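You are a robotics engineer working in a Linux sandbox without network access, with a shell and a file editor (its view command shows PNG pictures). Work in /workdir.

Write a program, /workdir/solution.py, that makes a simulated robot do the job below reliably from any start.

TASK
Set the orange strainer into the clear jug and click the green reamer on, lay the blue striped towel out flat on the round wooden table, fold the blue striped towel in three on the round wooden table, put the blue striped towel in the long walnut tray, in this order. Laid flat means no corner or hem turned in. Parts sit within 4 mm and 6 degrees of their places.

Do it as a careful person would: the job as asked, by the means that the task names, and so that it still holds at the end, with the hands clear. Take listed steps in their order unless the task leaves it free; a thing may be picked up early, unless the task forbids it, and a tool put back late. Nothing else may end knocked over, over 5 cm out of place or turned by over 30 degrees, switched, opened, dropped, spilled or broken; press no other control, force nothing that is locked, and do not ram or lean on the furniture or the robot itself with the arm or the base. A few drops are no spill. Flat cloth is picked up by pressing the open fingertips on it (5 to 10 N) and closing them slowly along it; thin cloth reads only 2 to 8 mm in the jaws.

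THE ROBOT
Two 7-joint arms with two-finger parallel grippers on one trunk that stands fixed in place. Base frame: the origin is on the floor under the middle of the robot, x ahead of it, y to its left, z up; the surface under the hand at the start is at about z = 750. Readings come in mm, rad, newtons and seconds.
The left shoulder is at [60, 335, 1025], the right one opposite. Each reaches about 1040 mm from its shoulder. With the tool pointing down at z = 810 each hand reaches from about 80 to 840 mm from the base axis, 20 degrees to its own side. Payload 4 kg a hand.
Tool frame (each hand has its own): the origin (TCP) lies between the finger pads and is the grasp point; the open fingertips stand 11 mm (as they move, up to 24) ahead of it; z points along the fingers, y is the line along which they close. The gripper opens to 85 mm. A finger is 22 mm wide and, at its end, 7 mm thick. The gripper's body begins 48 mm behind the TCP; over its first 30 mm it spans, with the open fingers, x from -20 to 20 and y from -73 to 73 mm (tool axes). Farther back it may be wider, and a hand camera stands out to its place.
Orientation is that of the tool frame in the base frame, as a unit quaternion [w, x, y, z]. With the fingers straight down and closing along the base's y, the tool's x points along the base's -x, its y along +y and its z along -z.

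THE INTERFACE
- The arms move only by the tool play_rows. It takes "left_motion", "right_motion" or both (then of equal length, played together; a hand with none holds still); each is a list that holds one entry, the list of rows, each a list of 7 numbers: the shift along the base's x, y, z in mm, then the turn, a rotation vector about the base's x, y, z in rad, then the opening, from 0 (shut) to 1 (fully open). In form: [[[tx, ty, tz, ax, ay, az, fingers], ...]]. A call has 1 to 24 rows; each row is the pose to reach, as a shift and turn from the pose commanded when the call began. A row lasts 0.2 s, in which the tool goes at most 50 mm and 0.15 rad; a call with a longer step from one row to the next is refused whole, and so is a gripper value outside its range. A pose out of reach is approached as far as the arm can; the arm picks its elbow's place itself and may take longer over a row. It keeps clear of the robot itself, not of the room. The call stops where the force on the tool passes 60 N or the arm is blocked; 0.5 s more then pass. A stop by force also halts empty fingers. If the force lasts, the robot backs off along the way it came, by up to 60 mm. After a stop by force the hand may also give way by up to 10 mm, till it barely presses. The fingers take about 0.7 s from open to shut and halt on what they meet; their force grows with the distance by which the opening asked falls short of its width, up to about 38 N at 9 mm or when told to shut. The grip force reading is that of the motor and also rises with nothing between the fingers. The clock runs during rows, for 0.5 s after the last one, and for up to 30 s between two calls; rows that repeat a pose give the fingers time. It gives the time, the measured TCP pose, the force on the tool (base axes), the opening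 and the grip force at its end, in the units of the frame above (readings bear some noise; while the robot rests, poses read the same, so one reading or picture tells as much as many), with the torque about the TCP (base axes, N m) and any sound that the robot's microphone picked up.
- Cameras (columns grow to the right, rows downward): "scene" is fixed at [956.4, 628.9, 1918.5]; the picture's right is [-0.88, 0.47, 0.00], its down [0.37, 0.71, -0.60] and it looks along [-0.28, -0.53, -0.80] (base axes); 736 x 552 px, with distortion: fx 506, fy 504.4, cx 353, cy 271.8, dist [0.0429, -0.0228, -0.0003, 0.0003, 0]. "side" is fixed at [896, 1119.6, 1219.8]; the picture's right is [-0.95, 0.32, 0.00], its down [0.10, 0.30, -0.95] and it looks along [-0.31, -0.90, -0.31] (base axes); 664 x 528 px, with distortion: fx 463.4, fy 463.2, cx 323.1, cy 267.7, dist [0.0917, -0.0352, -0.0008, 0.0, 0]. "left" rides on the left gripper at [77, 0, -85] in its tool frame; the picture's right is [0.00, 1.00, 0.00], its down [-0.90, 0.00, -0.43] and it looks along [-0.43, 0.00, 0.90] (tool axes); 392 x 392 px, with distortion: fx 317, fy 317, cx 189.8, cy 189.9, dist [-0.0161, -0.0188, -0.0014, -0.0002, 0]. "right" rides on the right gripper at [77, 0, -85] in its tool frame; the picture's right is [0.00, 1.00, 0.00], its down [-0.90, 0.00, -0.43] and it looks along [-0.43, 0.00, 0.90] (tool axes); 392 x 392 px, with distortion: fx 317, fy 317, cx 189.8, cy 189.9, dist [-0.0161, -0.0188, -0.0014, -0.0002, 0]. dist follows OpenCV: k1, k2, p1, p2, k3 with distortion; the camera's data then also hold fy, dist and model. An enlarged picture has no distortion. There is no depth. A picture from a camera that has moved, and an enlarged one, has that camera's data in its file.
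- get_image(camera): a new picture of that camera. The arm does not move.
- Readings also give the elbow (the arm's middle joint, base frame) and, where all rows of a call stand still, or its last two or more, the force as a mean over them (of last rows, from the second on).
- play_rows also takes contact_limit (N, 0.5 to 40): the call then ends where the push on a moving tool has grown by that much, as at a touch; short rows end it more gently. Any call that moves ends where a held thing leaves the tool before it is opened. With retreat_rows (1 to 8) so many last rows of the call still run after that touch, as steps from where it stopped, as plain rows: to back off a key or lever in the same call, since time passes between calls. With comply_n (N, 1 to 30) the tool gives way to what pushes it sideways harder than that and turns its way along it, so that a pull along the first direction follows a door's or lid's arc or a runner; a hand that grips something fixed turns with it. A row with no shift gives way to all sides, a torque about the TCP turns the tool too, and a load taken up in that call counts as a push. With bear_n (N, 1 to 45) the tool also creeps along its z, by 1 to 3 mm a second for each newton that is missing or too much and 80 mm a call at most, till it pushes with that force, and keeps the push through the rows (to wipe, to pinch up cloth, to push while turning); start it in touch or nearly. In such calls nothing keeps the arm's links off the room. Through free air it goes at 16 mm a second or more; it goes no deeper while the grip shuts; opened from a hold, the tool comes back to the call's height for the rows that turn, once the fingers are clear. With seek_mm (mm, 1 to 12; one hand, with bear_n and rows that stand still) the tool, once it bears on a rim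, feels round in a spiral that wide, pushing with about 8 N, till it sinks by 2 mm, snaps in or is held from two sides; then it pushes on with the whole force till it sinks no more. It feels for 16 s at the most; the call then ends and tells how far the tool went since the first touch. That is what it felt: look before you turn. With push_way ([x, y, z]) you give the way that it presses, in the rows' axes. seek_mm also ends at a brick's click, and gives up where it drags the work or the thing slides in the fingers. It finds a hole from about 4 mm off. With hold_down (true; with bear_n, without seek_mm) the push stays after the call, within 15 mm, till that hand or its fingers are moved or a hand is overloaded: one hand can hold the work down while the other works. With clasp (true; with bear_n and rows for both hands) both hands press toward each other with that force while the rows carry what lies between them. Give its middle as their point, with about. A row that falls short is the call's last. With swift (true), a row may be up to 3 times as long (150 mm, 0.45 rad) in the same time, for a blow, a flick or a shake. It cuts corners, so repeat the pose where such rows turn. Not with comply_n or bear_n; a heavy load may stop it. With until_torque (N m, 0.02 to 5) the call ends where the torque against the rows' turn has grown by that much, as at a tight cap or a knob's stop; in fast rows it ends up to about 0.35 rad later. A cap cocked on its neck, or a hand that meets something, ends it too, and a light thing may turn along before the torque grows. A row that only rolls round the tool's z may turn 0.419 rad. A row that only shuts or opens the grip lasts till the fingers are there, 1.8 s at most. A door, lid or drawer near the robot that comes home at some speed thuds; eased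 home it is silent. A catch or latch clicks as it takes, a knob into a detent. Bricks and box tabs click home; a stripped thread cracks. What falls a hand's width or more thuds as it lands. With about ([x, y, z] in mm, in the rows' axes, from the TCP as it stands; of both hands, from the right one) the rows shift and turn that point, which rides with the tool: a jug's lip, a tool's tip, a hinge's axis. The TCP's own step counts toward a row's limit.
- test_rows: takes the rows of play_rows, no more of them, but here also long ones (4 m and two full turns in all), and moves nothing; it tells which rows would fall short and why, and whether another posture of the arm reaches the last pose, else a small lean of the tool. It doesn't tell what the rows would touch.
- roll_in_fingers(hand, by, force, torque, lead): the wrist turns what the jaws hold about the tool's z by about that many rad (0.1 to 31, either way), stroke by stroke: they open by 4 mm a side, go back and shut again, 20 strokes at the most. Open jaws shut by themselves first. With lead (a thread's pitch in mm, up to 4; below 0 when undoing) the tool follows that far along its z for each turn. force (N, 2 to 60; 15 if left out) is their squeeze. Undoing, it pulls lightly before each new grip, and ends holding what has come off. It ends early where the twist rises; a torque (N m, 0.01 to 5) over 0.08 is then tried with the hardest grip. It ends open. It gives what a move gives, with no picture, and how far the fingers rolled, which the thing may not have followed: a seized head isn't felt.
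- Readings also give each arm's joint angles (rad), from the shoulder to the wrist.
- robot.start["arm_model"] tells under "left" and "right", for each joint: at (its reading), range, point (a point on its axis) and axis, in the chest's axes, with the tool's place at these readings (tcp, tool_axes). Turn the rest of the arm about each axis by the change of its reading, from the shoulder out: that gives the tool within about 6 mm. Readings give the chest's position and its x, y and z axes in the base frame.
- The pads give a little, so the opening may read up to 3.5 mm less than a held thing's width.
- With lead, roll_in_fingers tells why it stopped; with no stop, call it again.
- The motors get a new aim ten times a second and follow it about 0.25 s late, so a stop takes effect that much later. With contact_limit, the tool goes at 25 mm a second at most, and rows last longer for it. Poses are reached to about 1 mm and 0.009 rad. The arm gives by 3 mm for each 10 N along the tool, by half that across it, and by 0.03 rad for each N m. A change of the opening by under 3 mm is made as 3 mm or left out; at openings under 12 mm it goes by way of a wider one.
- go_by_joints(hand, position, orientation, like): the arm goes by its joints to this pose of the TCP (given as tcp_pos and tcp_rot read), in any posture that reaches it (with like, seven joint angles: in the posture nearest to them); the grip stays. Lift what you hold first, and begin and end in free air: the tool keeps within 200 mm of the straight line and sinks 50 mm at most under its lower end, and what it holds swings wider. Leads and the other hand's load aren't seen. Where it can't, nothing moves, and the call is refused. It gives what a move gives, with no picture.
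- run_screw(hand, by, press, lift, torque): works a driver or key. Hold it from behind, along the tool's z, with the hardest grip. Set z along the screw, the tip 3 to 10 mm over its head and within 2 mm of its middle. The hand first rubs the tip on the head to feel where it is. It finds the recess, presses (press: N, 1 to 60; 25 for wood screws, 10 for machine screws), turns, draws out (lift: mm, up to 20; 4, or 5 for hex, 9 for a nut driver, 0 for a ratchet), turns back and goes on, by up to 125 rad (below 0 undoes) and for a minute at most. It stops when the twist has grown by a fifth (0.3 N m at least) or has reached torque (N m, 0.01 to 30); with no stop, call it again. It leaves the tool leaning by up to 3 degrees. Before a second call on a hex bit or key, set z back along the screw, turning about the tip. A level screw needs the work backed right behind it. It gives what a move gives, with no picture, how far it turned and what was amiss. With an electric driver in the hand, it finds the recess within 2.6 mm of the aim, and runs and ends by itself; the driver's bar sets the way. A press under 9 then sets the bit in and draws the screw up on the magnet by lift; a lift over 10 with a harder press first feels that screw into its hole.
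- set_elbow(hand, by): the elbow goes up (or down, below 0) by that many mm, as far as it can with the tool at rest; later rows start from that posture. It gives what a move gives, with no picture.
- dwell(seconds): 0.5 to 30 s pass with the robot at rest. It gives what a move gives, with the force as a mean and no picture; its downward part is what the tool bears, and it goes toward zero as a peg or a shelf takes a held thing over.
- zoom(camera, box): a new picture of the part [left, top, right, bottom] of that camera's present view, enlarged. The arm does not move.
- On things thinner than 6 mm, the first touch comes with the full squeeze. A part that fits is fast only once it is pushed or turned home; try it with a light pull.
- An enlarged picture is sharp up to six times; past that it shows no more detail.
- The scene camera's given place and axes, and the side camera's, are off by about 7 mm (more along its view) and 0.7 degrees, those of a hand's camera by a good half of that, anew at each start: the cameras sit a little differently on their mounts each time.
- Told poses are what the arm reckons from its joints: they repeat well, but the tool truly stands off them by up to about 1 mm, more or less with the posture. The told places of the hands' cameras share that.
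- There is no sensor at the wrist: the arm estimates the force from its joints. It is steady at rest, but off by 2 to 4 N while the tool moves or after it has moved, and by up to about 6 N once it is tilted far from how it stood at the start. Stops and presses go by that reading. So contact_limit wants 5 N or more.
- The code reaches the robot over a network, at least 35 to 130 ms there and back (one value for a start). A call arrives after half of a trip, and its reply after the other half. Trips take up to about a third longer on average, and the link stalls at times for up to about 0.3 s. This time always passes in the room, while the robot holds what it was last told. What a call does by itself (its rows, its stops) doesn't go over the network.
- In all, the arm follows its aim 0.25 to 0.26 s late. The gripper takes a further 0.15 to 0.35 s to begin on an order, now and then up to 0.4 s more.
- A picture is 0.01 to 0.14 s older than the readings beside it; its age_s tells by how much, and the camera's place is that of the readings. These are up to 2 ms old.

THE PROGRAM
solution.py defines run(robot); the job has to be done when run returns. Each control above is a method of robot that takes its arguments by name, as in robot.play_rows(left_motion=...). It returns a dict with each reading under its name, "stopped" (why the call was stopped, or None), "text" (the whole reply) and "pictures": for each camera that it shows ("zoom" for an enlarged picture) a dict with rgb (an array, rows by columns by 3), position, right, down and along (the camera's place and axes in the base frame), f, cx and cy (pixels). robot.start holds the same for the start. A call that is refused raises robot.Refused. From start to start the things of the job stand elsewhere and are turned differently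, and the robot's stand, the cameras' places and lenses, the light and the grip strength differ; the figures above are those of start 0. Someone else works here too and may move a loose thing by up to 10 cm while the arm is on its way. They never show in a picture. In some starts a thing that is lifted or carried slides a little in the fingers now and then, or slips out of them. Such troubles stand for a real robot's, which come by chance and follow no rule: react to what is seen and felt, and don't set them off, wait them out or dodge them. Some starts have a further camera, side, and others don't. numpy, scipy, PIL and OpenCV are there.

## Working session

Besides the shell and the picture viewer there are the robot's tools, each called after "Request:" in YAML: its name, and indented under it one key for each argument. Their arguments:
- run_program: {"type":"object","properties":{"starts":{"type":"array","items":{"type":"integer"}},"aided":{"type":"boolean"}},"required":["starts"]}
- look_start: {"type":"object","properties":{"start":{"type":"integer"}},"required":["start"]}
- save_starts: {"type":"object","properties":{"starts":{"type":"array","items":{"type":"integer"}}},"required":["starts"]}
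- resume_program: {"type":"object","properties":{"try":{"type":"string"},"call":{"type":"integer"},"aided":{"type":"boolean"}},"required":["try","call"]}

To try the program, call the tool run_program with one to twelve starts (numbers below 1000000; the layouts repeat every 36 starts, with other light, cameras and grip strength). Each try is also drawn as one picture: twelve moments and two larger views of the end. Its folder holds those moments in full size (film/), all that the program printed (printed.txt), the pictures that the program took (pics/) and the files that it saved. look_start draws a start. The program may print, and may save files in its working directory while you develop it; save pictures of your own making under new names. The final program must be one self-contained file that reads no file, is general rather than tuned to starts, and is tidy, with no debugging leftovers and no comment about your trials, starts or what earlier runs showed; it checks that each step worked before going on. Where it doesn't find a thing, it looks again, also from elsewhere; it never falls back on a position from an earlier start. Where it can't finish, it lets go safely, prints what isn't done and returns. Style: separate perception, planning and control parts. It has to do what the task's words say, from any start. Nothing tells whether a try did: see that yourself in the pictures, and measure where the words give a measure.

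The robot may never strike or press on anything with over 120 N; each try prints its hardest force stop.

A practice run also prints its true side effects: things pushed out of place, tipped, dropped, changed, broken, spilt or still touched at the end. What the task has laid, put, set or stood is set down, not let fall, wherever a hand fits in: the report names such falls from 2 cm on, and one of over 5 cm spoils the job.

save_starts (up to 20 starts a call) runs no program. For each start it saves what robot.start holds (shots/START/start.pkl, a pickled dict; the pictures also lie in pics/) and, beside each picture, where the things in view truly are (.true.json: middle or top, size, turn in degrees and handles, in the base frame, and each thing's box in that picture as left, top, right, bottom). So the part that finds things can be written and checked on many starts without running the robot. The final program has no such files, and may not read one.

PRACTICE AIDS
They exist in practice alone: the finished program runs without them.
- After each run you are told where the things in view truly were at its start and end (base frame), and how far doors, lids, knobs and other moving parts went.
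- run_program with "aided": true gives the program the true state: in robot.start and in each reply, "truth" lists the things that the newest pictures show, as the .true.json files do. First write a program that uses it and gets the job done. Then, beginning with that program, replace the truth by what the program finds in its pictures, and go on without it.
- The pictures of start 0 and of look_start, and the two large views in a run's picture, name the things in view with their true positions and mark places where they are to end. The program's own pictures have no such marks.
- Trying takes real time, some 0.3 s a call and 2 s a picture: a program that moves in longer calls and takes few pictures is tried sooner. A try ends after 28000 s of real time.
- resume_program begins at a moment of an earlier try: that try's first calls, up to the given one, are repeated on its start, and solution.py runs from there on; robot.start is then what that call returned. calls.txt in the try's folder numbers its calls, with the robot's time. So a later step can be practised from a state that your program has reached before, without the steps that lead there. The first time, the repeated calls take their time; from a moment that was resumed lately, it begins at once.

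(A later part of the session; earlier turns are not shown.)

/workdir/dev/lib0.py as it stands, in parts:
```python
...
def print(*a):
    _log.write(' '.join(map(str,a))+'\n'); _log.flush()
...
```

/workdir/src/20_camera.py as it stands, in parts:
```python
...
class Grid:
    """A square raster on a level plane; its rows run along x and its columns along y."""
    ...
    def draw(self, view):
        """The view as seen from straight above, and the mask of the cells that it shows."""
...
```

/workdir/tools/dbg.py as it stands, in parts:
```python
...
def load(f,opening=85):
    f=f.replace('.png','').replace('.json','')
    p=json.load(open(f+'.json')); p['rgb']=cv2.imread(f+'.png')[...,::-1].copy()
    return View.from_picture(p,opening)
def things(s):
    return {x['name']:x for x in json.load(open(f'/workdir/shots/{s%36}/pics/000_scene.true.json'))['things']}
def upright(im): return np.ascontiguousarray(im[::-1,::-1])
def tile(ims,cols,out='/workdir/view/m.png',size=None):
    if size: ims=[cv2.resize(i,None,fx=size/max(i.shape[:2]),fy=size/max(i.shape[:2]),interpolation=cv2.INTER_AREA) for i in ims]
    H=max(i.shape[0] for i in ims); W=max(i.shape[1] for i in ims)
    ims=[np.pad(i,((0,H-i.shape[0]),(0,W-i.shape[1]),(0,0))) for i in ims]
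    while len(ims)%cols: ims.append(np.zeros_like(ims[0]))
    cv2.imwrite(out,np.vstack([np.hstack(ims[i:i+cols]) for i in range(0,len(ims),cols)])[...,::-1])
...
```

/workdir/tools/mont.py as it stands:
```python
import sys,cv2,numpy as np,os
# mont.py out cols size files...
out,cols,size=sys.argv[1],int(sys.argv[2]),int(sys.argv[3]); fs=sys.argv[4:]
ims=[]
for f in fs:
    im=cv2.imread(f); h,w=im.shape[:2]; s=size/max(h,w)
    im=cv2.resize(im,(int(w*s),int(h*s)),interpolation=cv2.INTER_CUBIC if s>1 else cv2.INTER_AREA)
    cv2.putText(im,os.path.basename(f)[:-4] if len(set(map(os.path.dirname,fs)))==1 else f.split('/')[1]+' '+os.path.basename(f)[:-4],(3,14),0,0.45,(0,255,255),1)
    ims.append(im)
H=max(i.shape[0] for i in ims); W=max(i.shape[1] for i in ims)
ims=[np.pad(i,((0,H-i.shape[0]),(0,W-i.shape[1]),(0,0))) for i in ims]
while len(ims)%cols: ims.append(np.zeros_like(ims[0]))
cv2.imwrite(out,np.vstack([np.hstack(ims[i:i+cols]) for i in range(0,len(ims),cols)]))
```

Request:
resume_program:
  try: "033_start24"
  call: 148
  aided: true

```text
start 24: the program crashed; ended at 418 s after 8 calls; force stops 0; side effects: none; picture: runs/035_start24/film.png
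truly, at the start (base frame, mm): press jug middle [666.0, 59.0, 784.0], turned -90.0 degrees; press strainer middle [751.0, 59.0, 767.0], turned -90.0 degrees; reamer middle [706.0, 144.0, 776.0], turned -90.0 degrees; blue striped towel middle [636.0, -168.0, 770.0], its own corners [[526.0, -125.0, 756.0], [535.0, -233.0, 753.0], [664.0, -195.0, 780.0], [733.0, -105.0, 751.0]], 24% lying open; round wooden table top [883.0, -181.0, 750.0], turned -90.0 degrees; long walnut tray inside top [771.0, -456.0, 755.0], turned -90.0 degrees; press tray middle [706.0, 99.0, 756.0], turned -90.0 degrees
truly, at the end (base frame, mm): press jug middle [666.0, 59.0, 784.0], turned -90.0 degrees; press strainer middle [751.0, 59.0, 767.0], turned -90.0 degrees; reamer middle [706.0, 144.0, 776.0], turned -90.0 degrees; blue striped towel middle [697.0, -185.0, 751.0], its own corners [[467.0, -312.0, 751.0], [486.0, -27.0, 751.0], [927.0, -54.0, 751.0], [898.0, -342.0, 770.0]], 100% lying open; round wooden table top [883.0, -181.0, 750.0], turned -90.0 degrees; long walnut tray inside top [771.0, -456.0, 755.0], turned -90.0 degrees; long walnut tray middle [771.0, -456.0, 762.0], turned -90.0 degrees
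Traceback (most recent call last):
  File "solution.py", line 1122, in run
    dab(tw,'right',C(1,-1)-a*ax+b*lf,(0,0))
    ~~~^^^^^^^^^^^^^^^^^^^^^^^^^^^^^^^^^^^^
  File "solution.py", line 1110, in dab
    a=w.choose(hand,tw.planner.presses(hand,spot,8,near_axis(0,200)))
  File "solution.py", line 763, in choose
    return self.planner.best(hand, choices, self.arms.pose[OTHER[hand]])[0]
           ~~~~~~~~~~~~~~~~~^^^^^^^^^^^^^^^^^^^^^^^^^^^^^^^^^^^^^^^^^^^^
  File "solution.py", line 504, in best
    raise StepFailed(f"the {hand} hand finds no way to {np.round(poses[0, PLACE])}")
<run_path>.StepFailed: the right hand finds no way to [ 909. -350.  756.]
```

```bash
cd /workdir; grep -h '## shape' runs/035*/log.txt | sed 's/cut.* T\[/T[/' ; python3 tools/mont.py view/m.jpg 4 392 $(ls runs/035*/pics/*right.png | tail -9)
```

```text
## shape 1 A1.004 455x303 h[303, 290] T[[467, -312, 751], [486, -27, 751], [927, -54, 751], [898, -342, 770]] top770 open1.00
```

View /workdir/view/m.jpg

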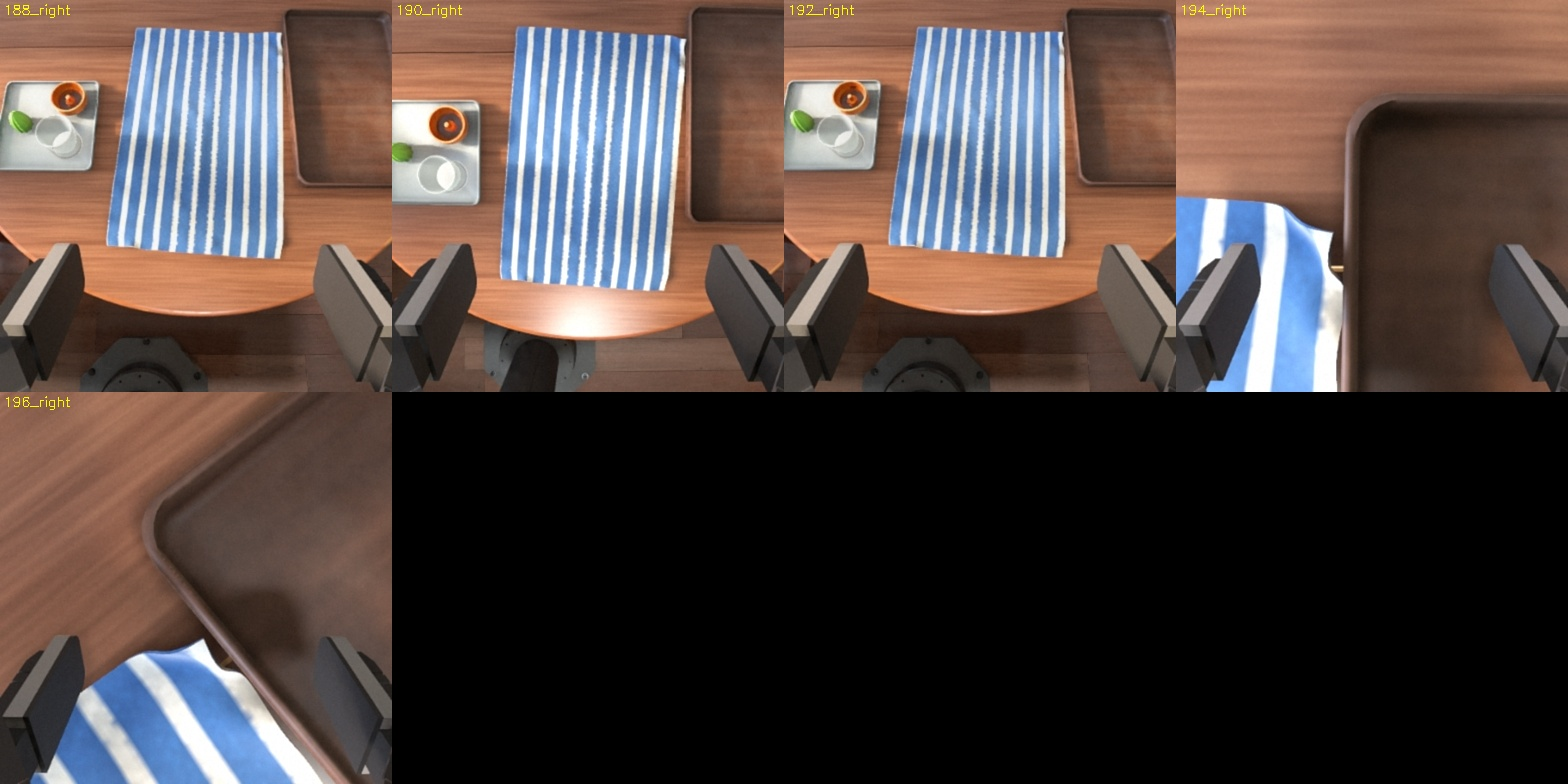

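```bash
cd /workdir && for s in 1 12 24 7; do ls runs/022_start$s/pics/*right.png | head -4; done > /tmp/l.txt; python3 tools/mont.py view/m.jpg 4 392 $(cat /tmp/l.txt); cat $(sed -n 2p /tmp/l.txt | sed s/png/json/) | head -c 900; cat tools/dbg.py; cat tools/fake.py
```

```text
{"position": [602.6, 78.9, 1368.0], "right": [0.4972, -0.8677, -0.0013], "down": [-0.8657, -0.496, -0.0675], "along": [0.0578, 0.0346, -0.9977], "f": 317.0, "cx": 189.8, "cy": 189.9, "fy": 317.0, "dist": [-0.0161, -0.0188, -0.0014, -0.0002, 0], "model": "radial", "age_s": 0.024}import sys,glob,json,os,pickle,numpy as np,cv2
np.set_printoptions(precision=1,suppress=True,linewidth=200)
src=''.join(open(f).read() for f in sorted(glob.glob('/workdir/src/*.py')))
exec(compile(src,'src','exec'),globals())
def load(f,opening=85):
    f=f.replace('.png','').replace('.json','')
    p=json.load(open(f+'.json')); p['rgb']=cv2.imread(f+'.png')[...,::-1].copy()
    return View.from_picture(p,opening)
def things(s):
    return {x['name']:x for x in json.load(open(f'/workdir/shots/{s%36}/pics/000_scene.true.json'))['things']}
def upright(im): return np.ascontiguousarray(im[::-1,::-1])
def tile(ims,cols,out='/workdir/view/m.png',size=None):
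    if size: ims=[cv2.resize(i,None,fx=size/max(i.shape[:2]),fy=size/max(i.shape[:2]),interpolation=cv2.INTER_AREA) for i in ims]
    H=max(i.shape[0] for i in ims); W=max(i.shape[1] for i in ims)
    ims=[np.pad(i,((0,H-i.shape[0]),(0,W-i.shape[1]),(0,0))) for i in ims]
    while len(ims)%cols: ims.append(np.zeros_like(ims[0]))
    cv2.imwrite(out,np.vstack([np.hstack(ims[i:i+cols]) for i in range(0,len(ims),cols)])[...,::-1])
def label(im,t,y=20,s=0.7): cv2.putText(im,t,(5,y),0,s,(255,255,0),2); return im
def draw_shape(S,view,name=''):
    im,seen=S.grid.draw(view); im=(im*(0.5+0.5*seen[...,None])).astype(np.uint8)
    px=lambda p:tuple(int(round(v)) for v in S.grid.index(p)[::-1])
    for p,c in zip(S.outline,S.cut): im[px(p)[::-1]]=(255,0,255) if c else (255,255,0)
    for c in S.corners:
        cv2.circle(im,px(c.place),7,(0,255,0) if c.hemmed else (255,0,0),2); cv2.line(im,px(c.place),px(c.place+25*c.inward),(255,0,0),1)
    for h in S.hems(): cv2.line(im,px(h.left),px(h.right),(0,255,255),2)
    r=S.rectangle()
    im=upright(im[70:-70,170:-170])
    label(im,name); label(im,'A%.2f %.0fx%.0f h%s'%(S.area/135000,*r.size,[int(h.length) for h in S.hems()]),45)
    return im
# quick kinematic fake: checks for python errors, row limits and timing of planner
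import pickle,sys,time,numpy as np,cv2,json
from scipy.spatial.transform import Rotation as R
class Refused(Exception): pass
class Fake:
    Refused=Refused
    def __init__(s,n):
        s.start=pickle.load(open(f'/workdir/shots/{n}/start.pkl','rb')); s.r=dict(s.start)
        s.start['truth']=json.load(open(f'/workdir/shots/{n}/pics/000_scene.true.json'))['things']
        s.t=0; s.C=np.array([t for t in s.start['truth'] if t['name']=='round wooden table'][0]['top'][:2])
    def play_rows(s,left_motion=None,right_motion=None,**kw):
        r=dict(s.r); r['stopped']=None; r['text']=''
        for h,m in (('left',left_motion),('right',right_motion)):
            if m is None: continue
            m=np.array(m[0]); assert 1<=len(m)<=24,len(m)
            k=3 if kw.get('swift') else 1
            d=np.diff(np.vstack([np.zeros(3),m[:,:3]]),axis=0); assert np.linalg.norm(d,axis=1).max()<=50*k,np.linalg.norm(d,axis=1)
            rs=R.from_rotvec(np.vstack([np.zeros(3),m[:,3:6]])); assert (rs[1:]*rs[:-1].inv()).magnitude().max()<=0.15*k,(rs[1:]*rs[:-1].inv()).magnitude()
            r[h+'_tcp_pos']=np.array(r[h+'_tcp_pos'])+m[-1,:3]
            r[h+'_tcp_rot']=np.roll((rs[-1]*R.from_quat(np.roll(r[h+'_tcp_rot'],-1))).as_quat(),1)
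            r[h+'_gripper_width']=max(m[-1,6]*85,2.4); r[h+'_contact_force']=[0,0,0]
            n=len(m)
        s.t+=n*0.2+0.5; r['clock']=s.t; s.r=r; return r
    def set_elbow(s,hand,by): return s.r
    def get_image(s,camera):
        M=R.from_quat(np.roll(s.r[camera+'_tcp_rot'],-1)).as_matrix(); p=np.array(s.r[camera+'_tcp_pos'])+M@[77,0,-85]
        ax=np.array([[0,1,0],[-.903,0,-.43],[-.43,0,.903]])@M.T
        v,u=np.indices((392,392)); d=np.dstack([(u-190)/317,(v-190)/317,np.ones_like(u)])@ax
        P=p+d*((752-p[2])/d[...,2:]); q=P[...,:2]-s.C-[-200,0]
        im=np.zeros((392,392,3),np.uint8); im[:]=(170,130,90)
        ins=(abs(q[...,0])<225)&(abs(q[...,1])<150); im[ins]=(60,100,190); im[ins&(abs((q[...,1]+150)%33.3-25)<7)]=(220,220,220)
        pic=dict(rgb=im,position=p,right=ax[0],down=ax[1],along=ax[2],f=317,cx=190,cy=190)
        return dict(s.r,pictures={camera:pic},clock=s.t,stopped=None,text='')
```

View /workdir/view/m.jpg

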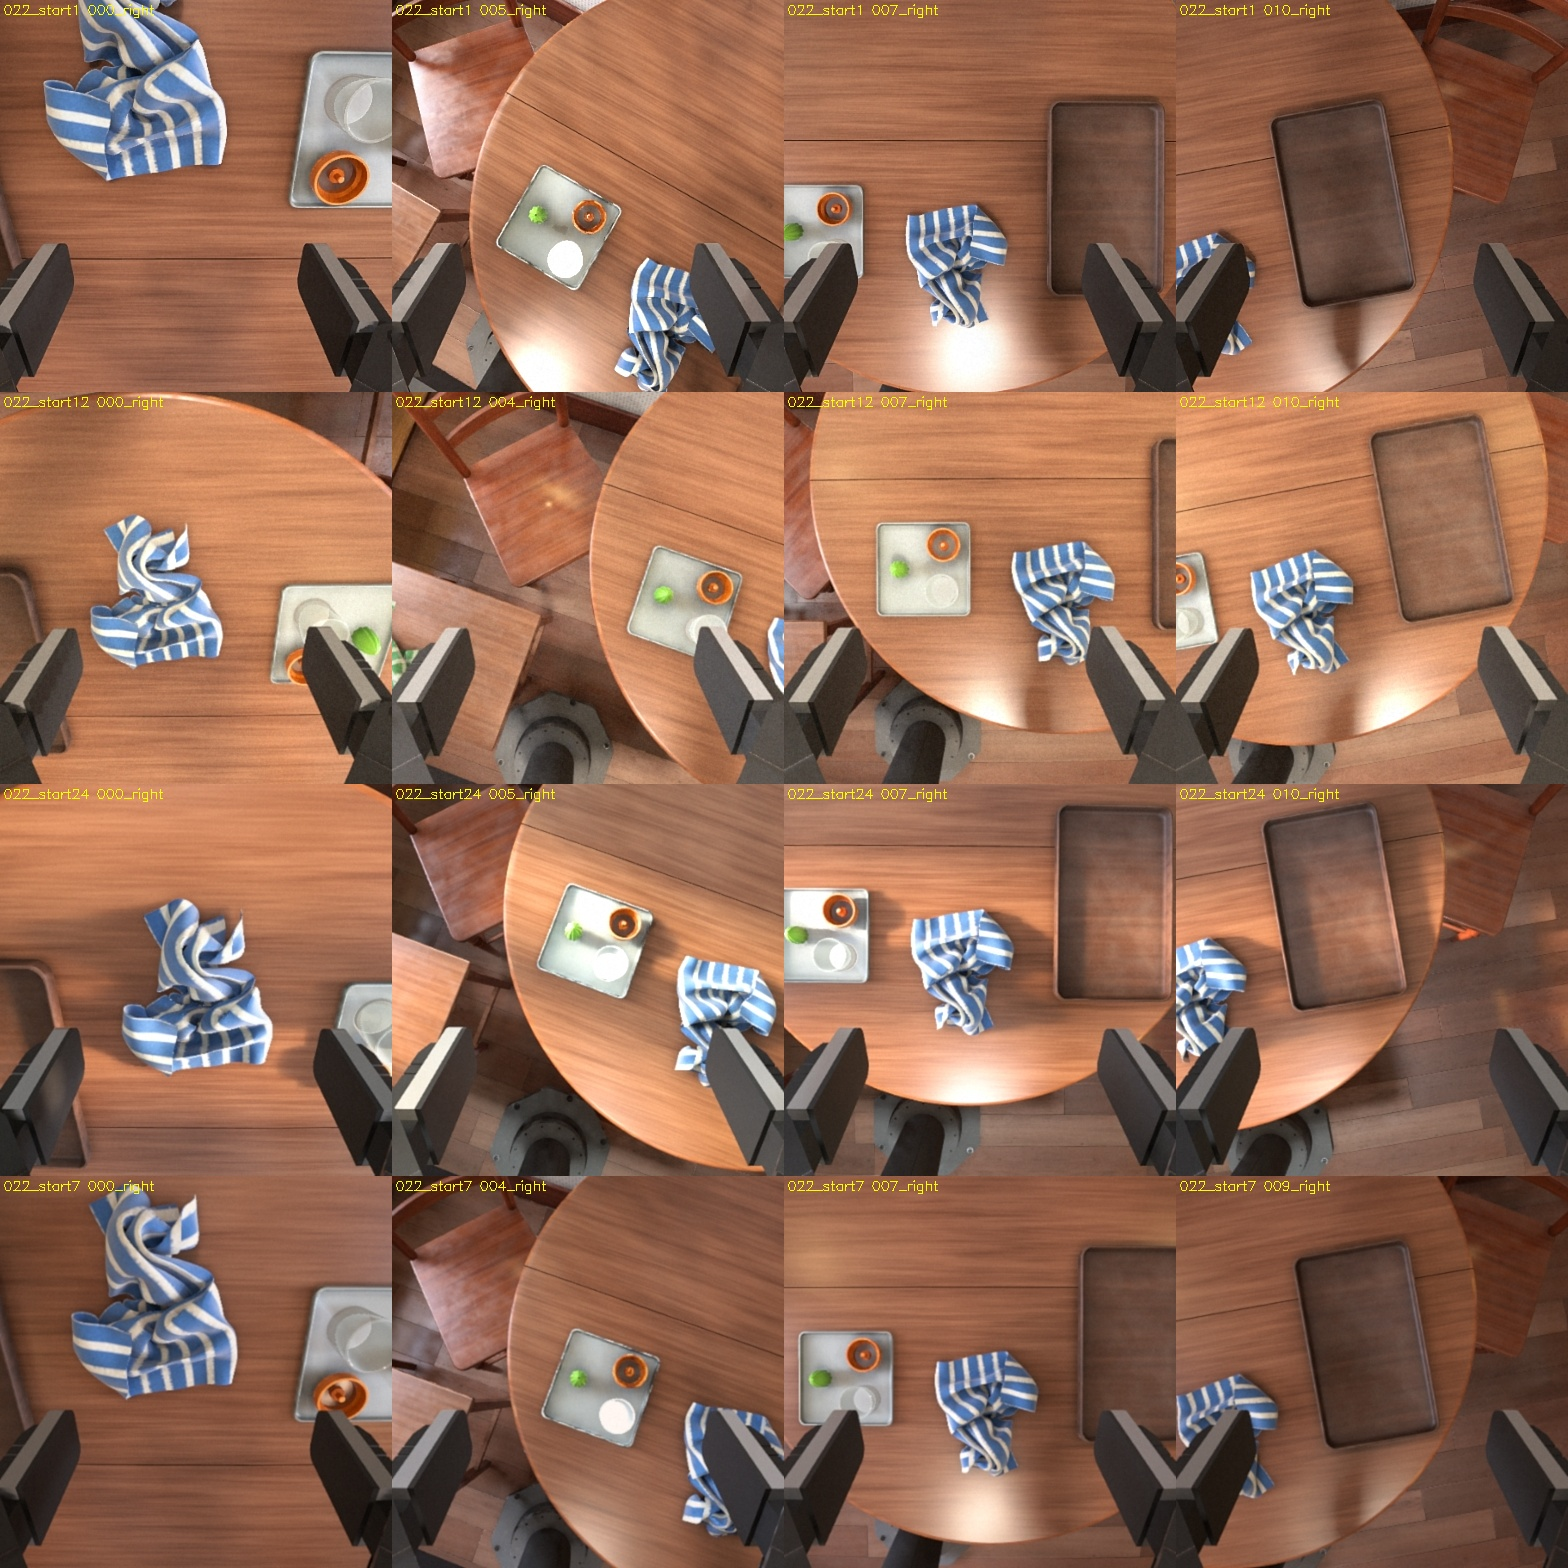

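```bash
cd /workdir && ls runs/019_start1/pics | tr '\n' ' '; grep -n 'def run' -A32 runs/019_start1/solution.py | cut -c1-200; for s in 1 12 24 7; do ls runs/019_start$s/pics/*right.png | sed -n 2,6p; done > /tmp/l.txt; python3 tools/mont.py view/m.jpg 5 350 $(cat /tmp/l.txt); python3 - <<'E'
import json
for t in json.load(open('/workdir/shots/0/pics/000_scene.true.json'))['things']:
    if 'towel' not in t['name']: print(t)
E
```

```text
000_left.json 000_left.png 000_right.json 000_right.png 000_scene.json 000_scene.png 000_side.json 000_side.png 004_left.json 004_left.png 007_left.json 007_left.png 009_left.json 009_left.png 012_left.json 012_left.png 014_right.json 014_right.png 017_right.json 017_right.png 019_right.json 019_right.png 022_right.json 022_right.png 024_right.json 024_right.png 032_scene.json 032_scene.png 040_right.json 040_right.png 210:def run(robot):
211-    t0=time.time()
212-    a=setup(robot); T=a.truth(); C=np.array(T['round wooden table']['top']); c=np.array(T['blue striped towel']['own_corners'])
213-    flip(a)
214-    tgt=C+V(-177,270,0)
215-    for h,hd in (('left',-35),('right',45)):
216-        o='left' if h=='right' else 'right'
217-        for k,(d,dh,tl) in enumerate([(400,0,25),(300,-50,25),(300,50,25),(240,0,40)]):
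218-            w={h:view(a,h,tgt,d,hd+dh,tl)}
219-            if k==0: w[o]=A(o,(400,450 if o=='left' else -500,1050),0)
220-            try: a.go(**w,tag='view')
221-            except RuntimeError: pass
222-            a.pic(h)
223-    a.go(right=view(a,'right',C+V(-240,10,0),400,0,25)); a.pic('right')
224-    d=inward(c,1,20); hd=ang(c[1]-d); hd=(hd+90)%180-90
225-    print('head',hd)
226-    pinch2(a,dict(right=(d,hd)),w=30)
227-    y=C[1]+10; x=C[0]
228-    a.go(right=[A('right',p,0) for p in [(x-330,y,950),(x-420,y,1250),(x-530,y,1250),(x-530,y,1100)]],step=40)
229-    a.pic('scene'); tow(a)
230-    a.go(right=[A('right',(x-360,y,950),0)]+[P('right',p,0) for p in [(x-180,y,830),(x+60,y,775)]],step=40)
231-    put(a,['right'],w=30)
232-    a.go(right=view(a,'right',C+V(-200,10,0),500,0,25)); a.pic('right'); tow(a)
233-    print('real',time.time()-t0)
{'name': 'press jug', 'centre': [566.0, -41.0, 784.0], 'size': [60.0, 58.0, 60.0], 'yaw': -90.0, 'tilt': 0, 'foot_top_z': [754.0, 814.0], 'box': [356, 282, 379, 312]}
{'name': 'press strainer', 'centre': [651.0, -41.0, 767.0], 'size': [63.0, 63.0, 26.0], 'yaw': -90.0, 'tilt': 0, 'foot_top_z': [754.0, 780.0], 'box': [327, 301, 351, 324]}
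{'name': 'reamer', 'centre': [606.0, 44.0, 776.0], 'size': [34.0, 34.0, 44.0], 'yaw': -90.0, 'tilt': 0, 'foot_top_z': [754.0, 798.0], 'box': [363, 323, 375, 339]}
{'name': 'round wooden table', 'top': [783.0, -281.0, 750.0], 'size': [960.0, 960.0], 'yaw': -90.0}
{'name': 'long walnut tray inside', 'top': [671.0, -556.0, 755.0], 'size': [210.0, 360.0], 'yaw': -90.0}
{'name': 'press tray', 'centre': [606.0, -1.0, 756.0], 'size': [180.0, 180.0, 12.0], 'yaw': -90.0, 'tilt': 0, 'foot_top_z': [750.0, 762.0], 'box': [317, 284, 406, 360]}
```

View /workdir/view/m.jpg

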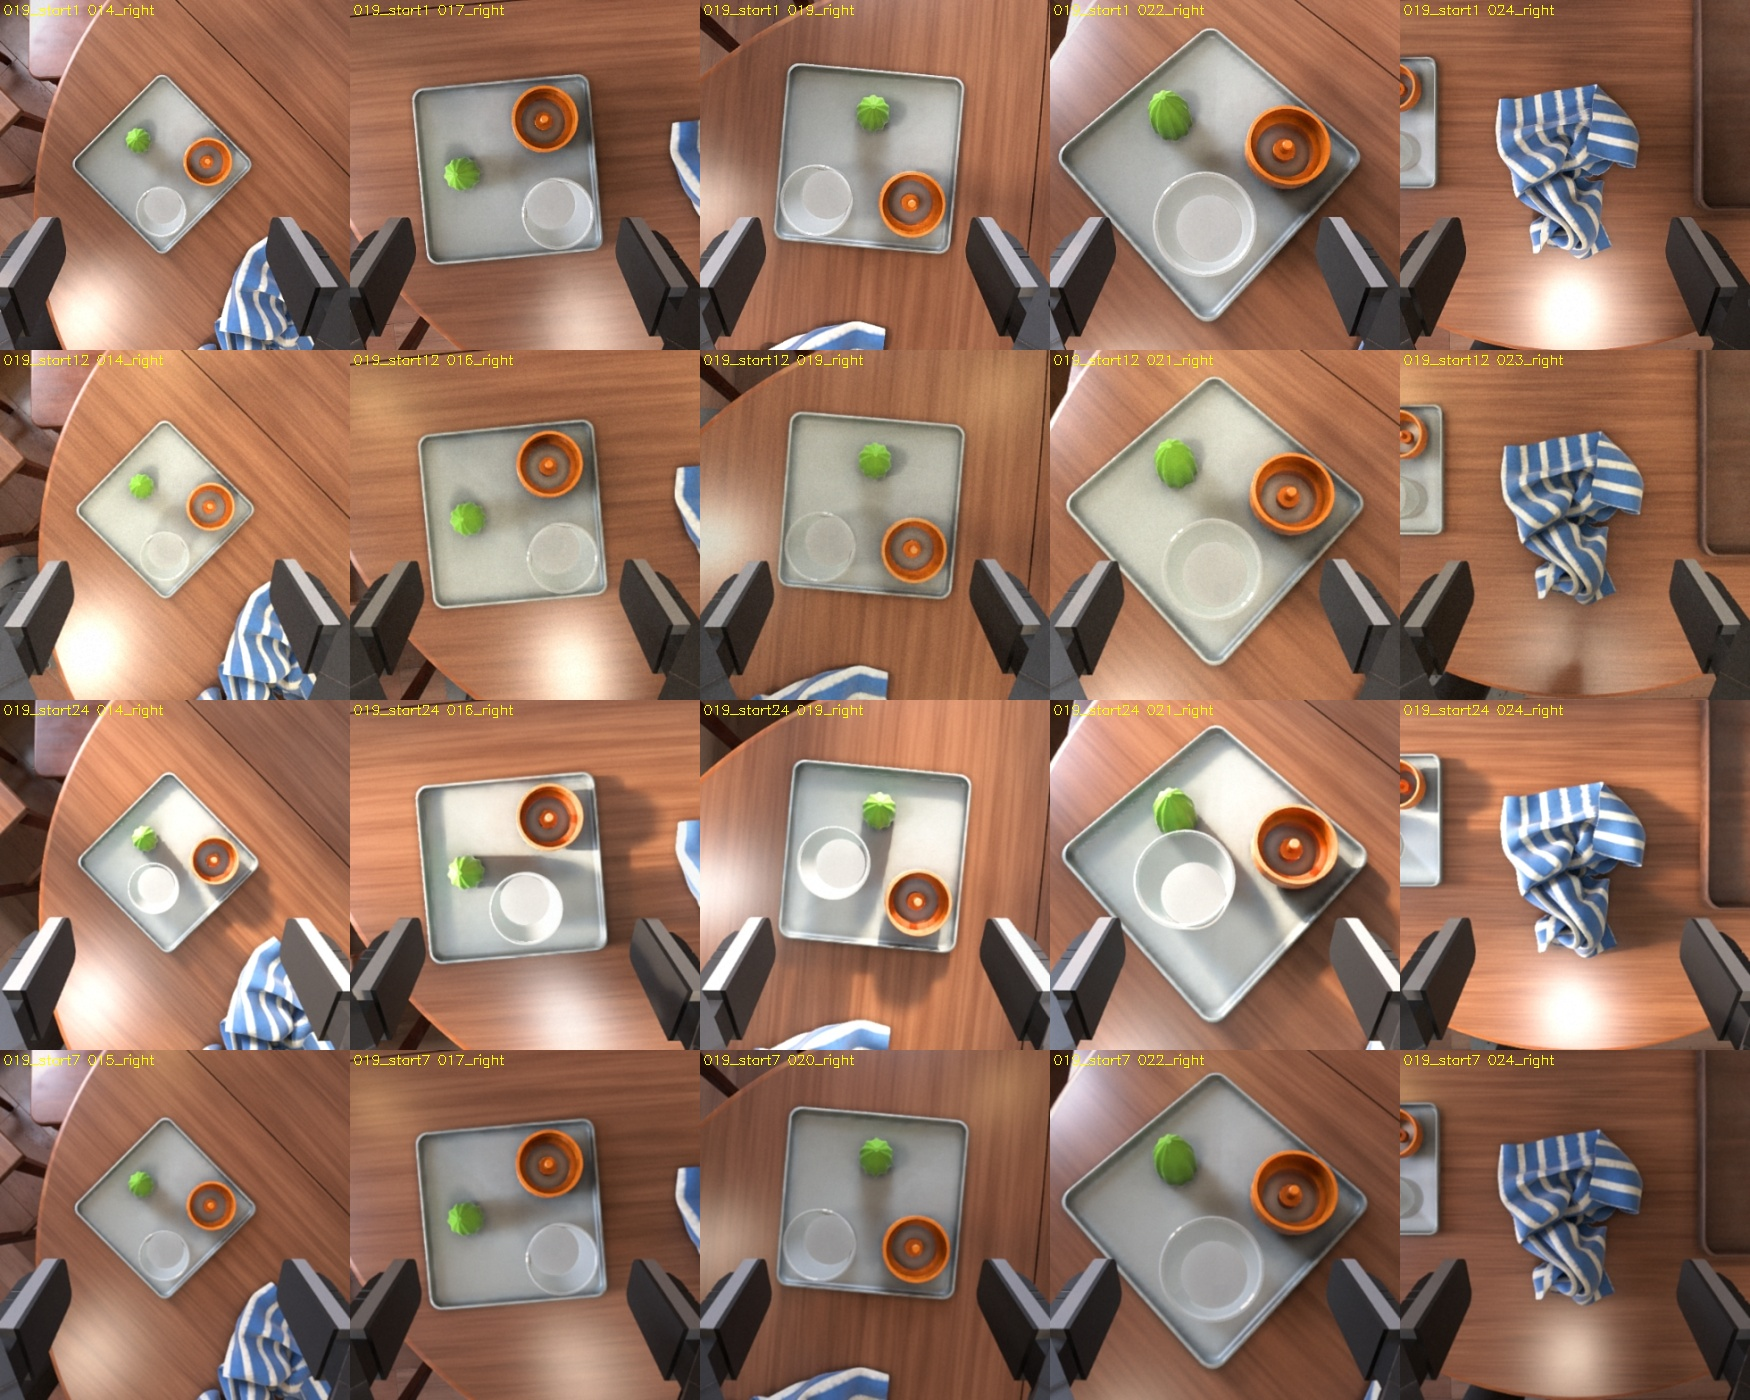

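```bash
cd /workdir && cat > /tmp/a.py <<'E'
exec(open('/workdir/tools/dbg.py').read())
ims=[]
for s in (1,12,7):
    T=things(s); fs=sorted(glob.glob(f'/workdir/runs/019_start{s}/pics/*right.png'))[1:5]
    for f in (fs[1],fs[3]):
        v=load(f)
        for n,z in (('press jug',814),('press strainer',780),('reamer',770)):
            g=Grid(np.array(T[n]['centre']),45,0.33,z); im,seen=g.draw(v)
            im=np.clip((im-im.mean())*(2.5 if 'jug' in n else 1)+140,0,255).astype(np.uint8)
            ims.append(upright(im))
tile(ims,6)
E
python3 /tmp/a.py
```

```text
(no output)
```

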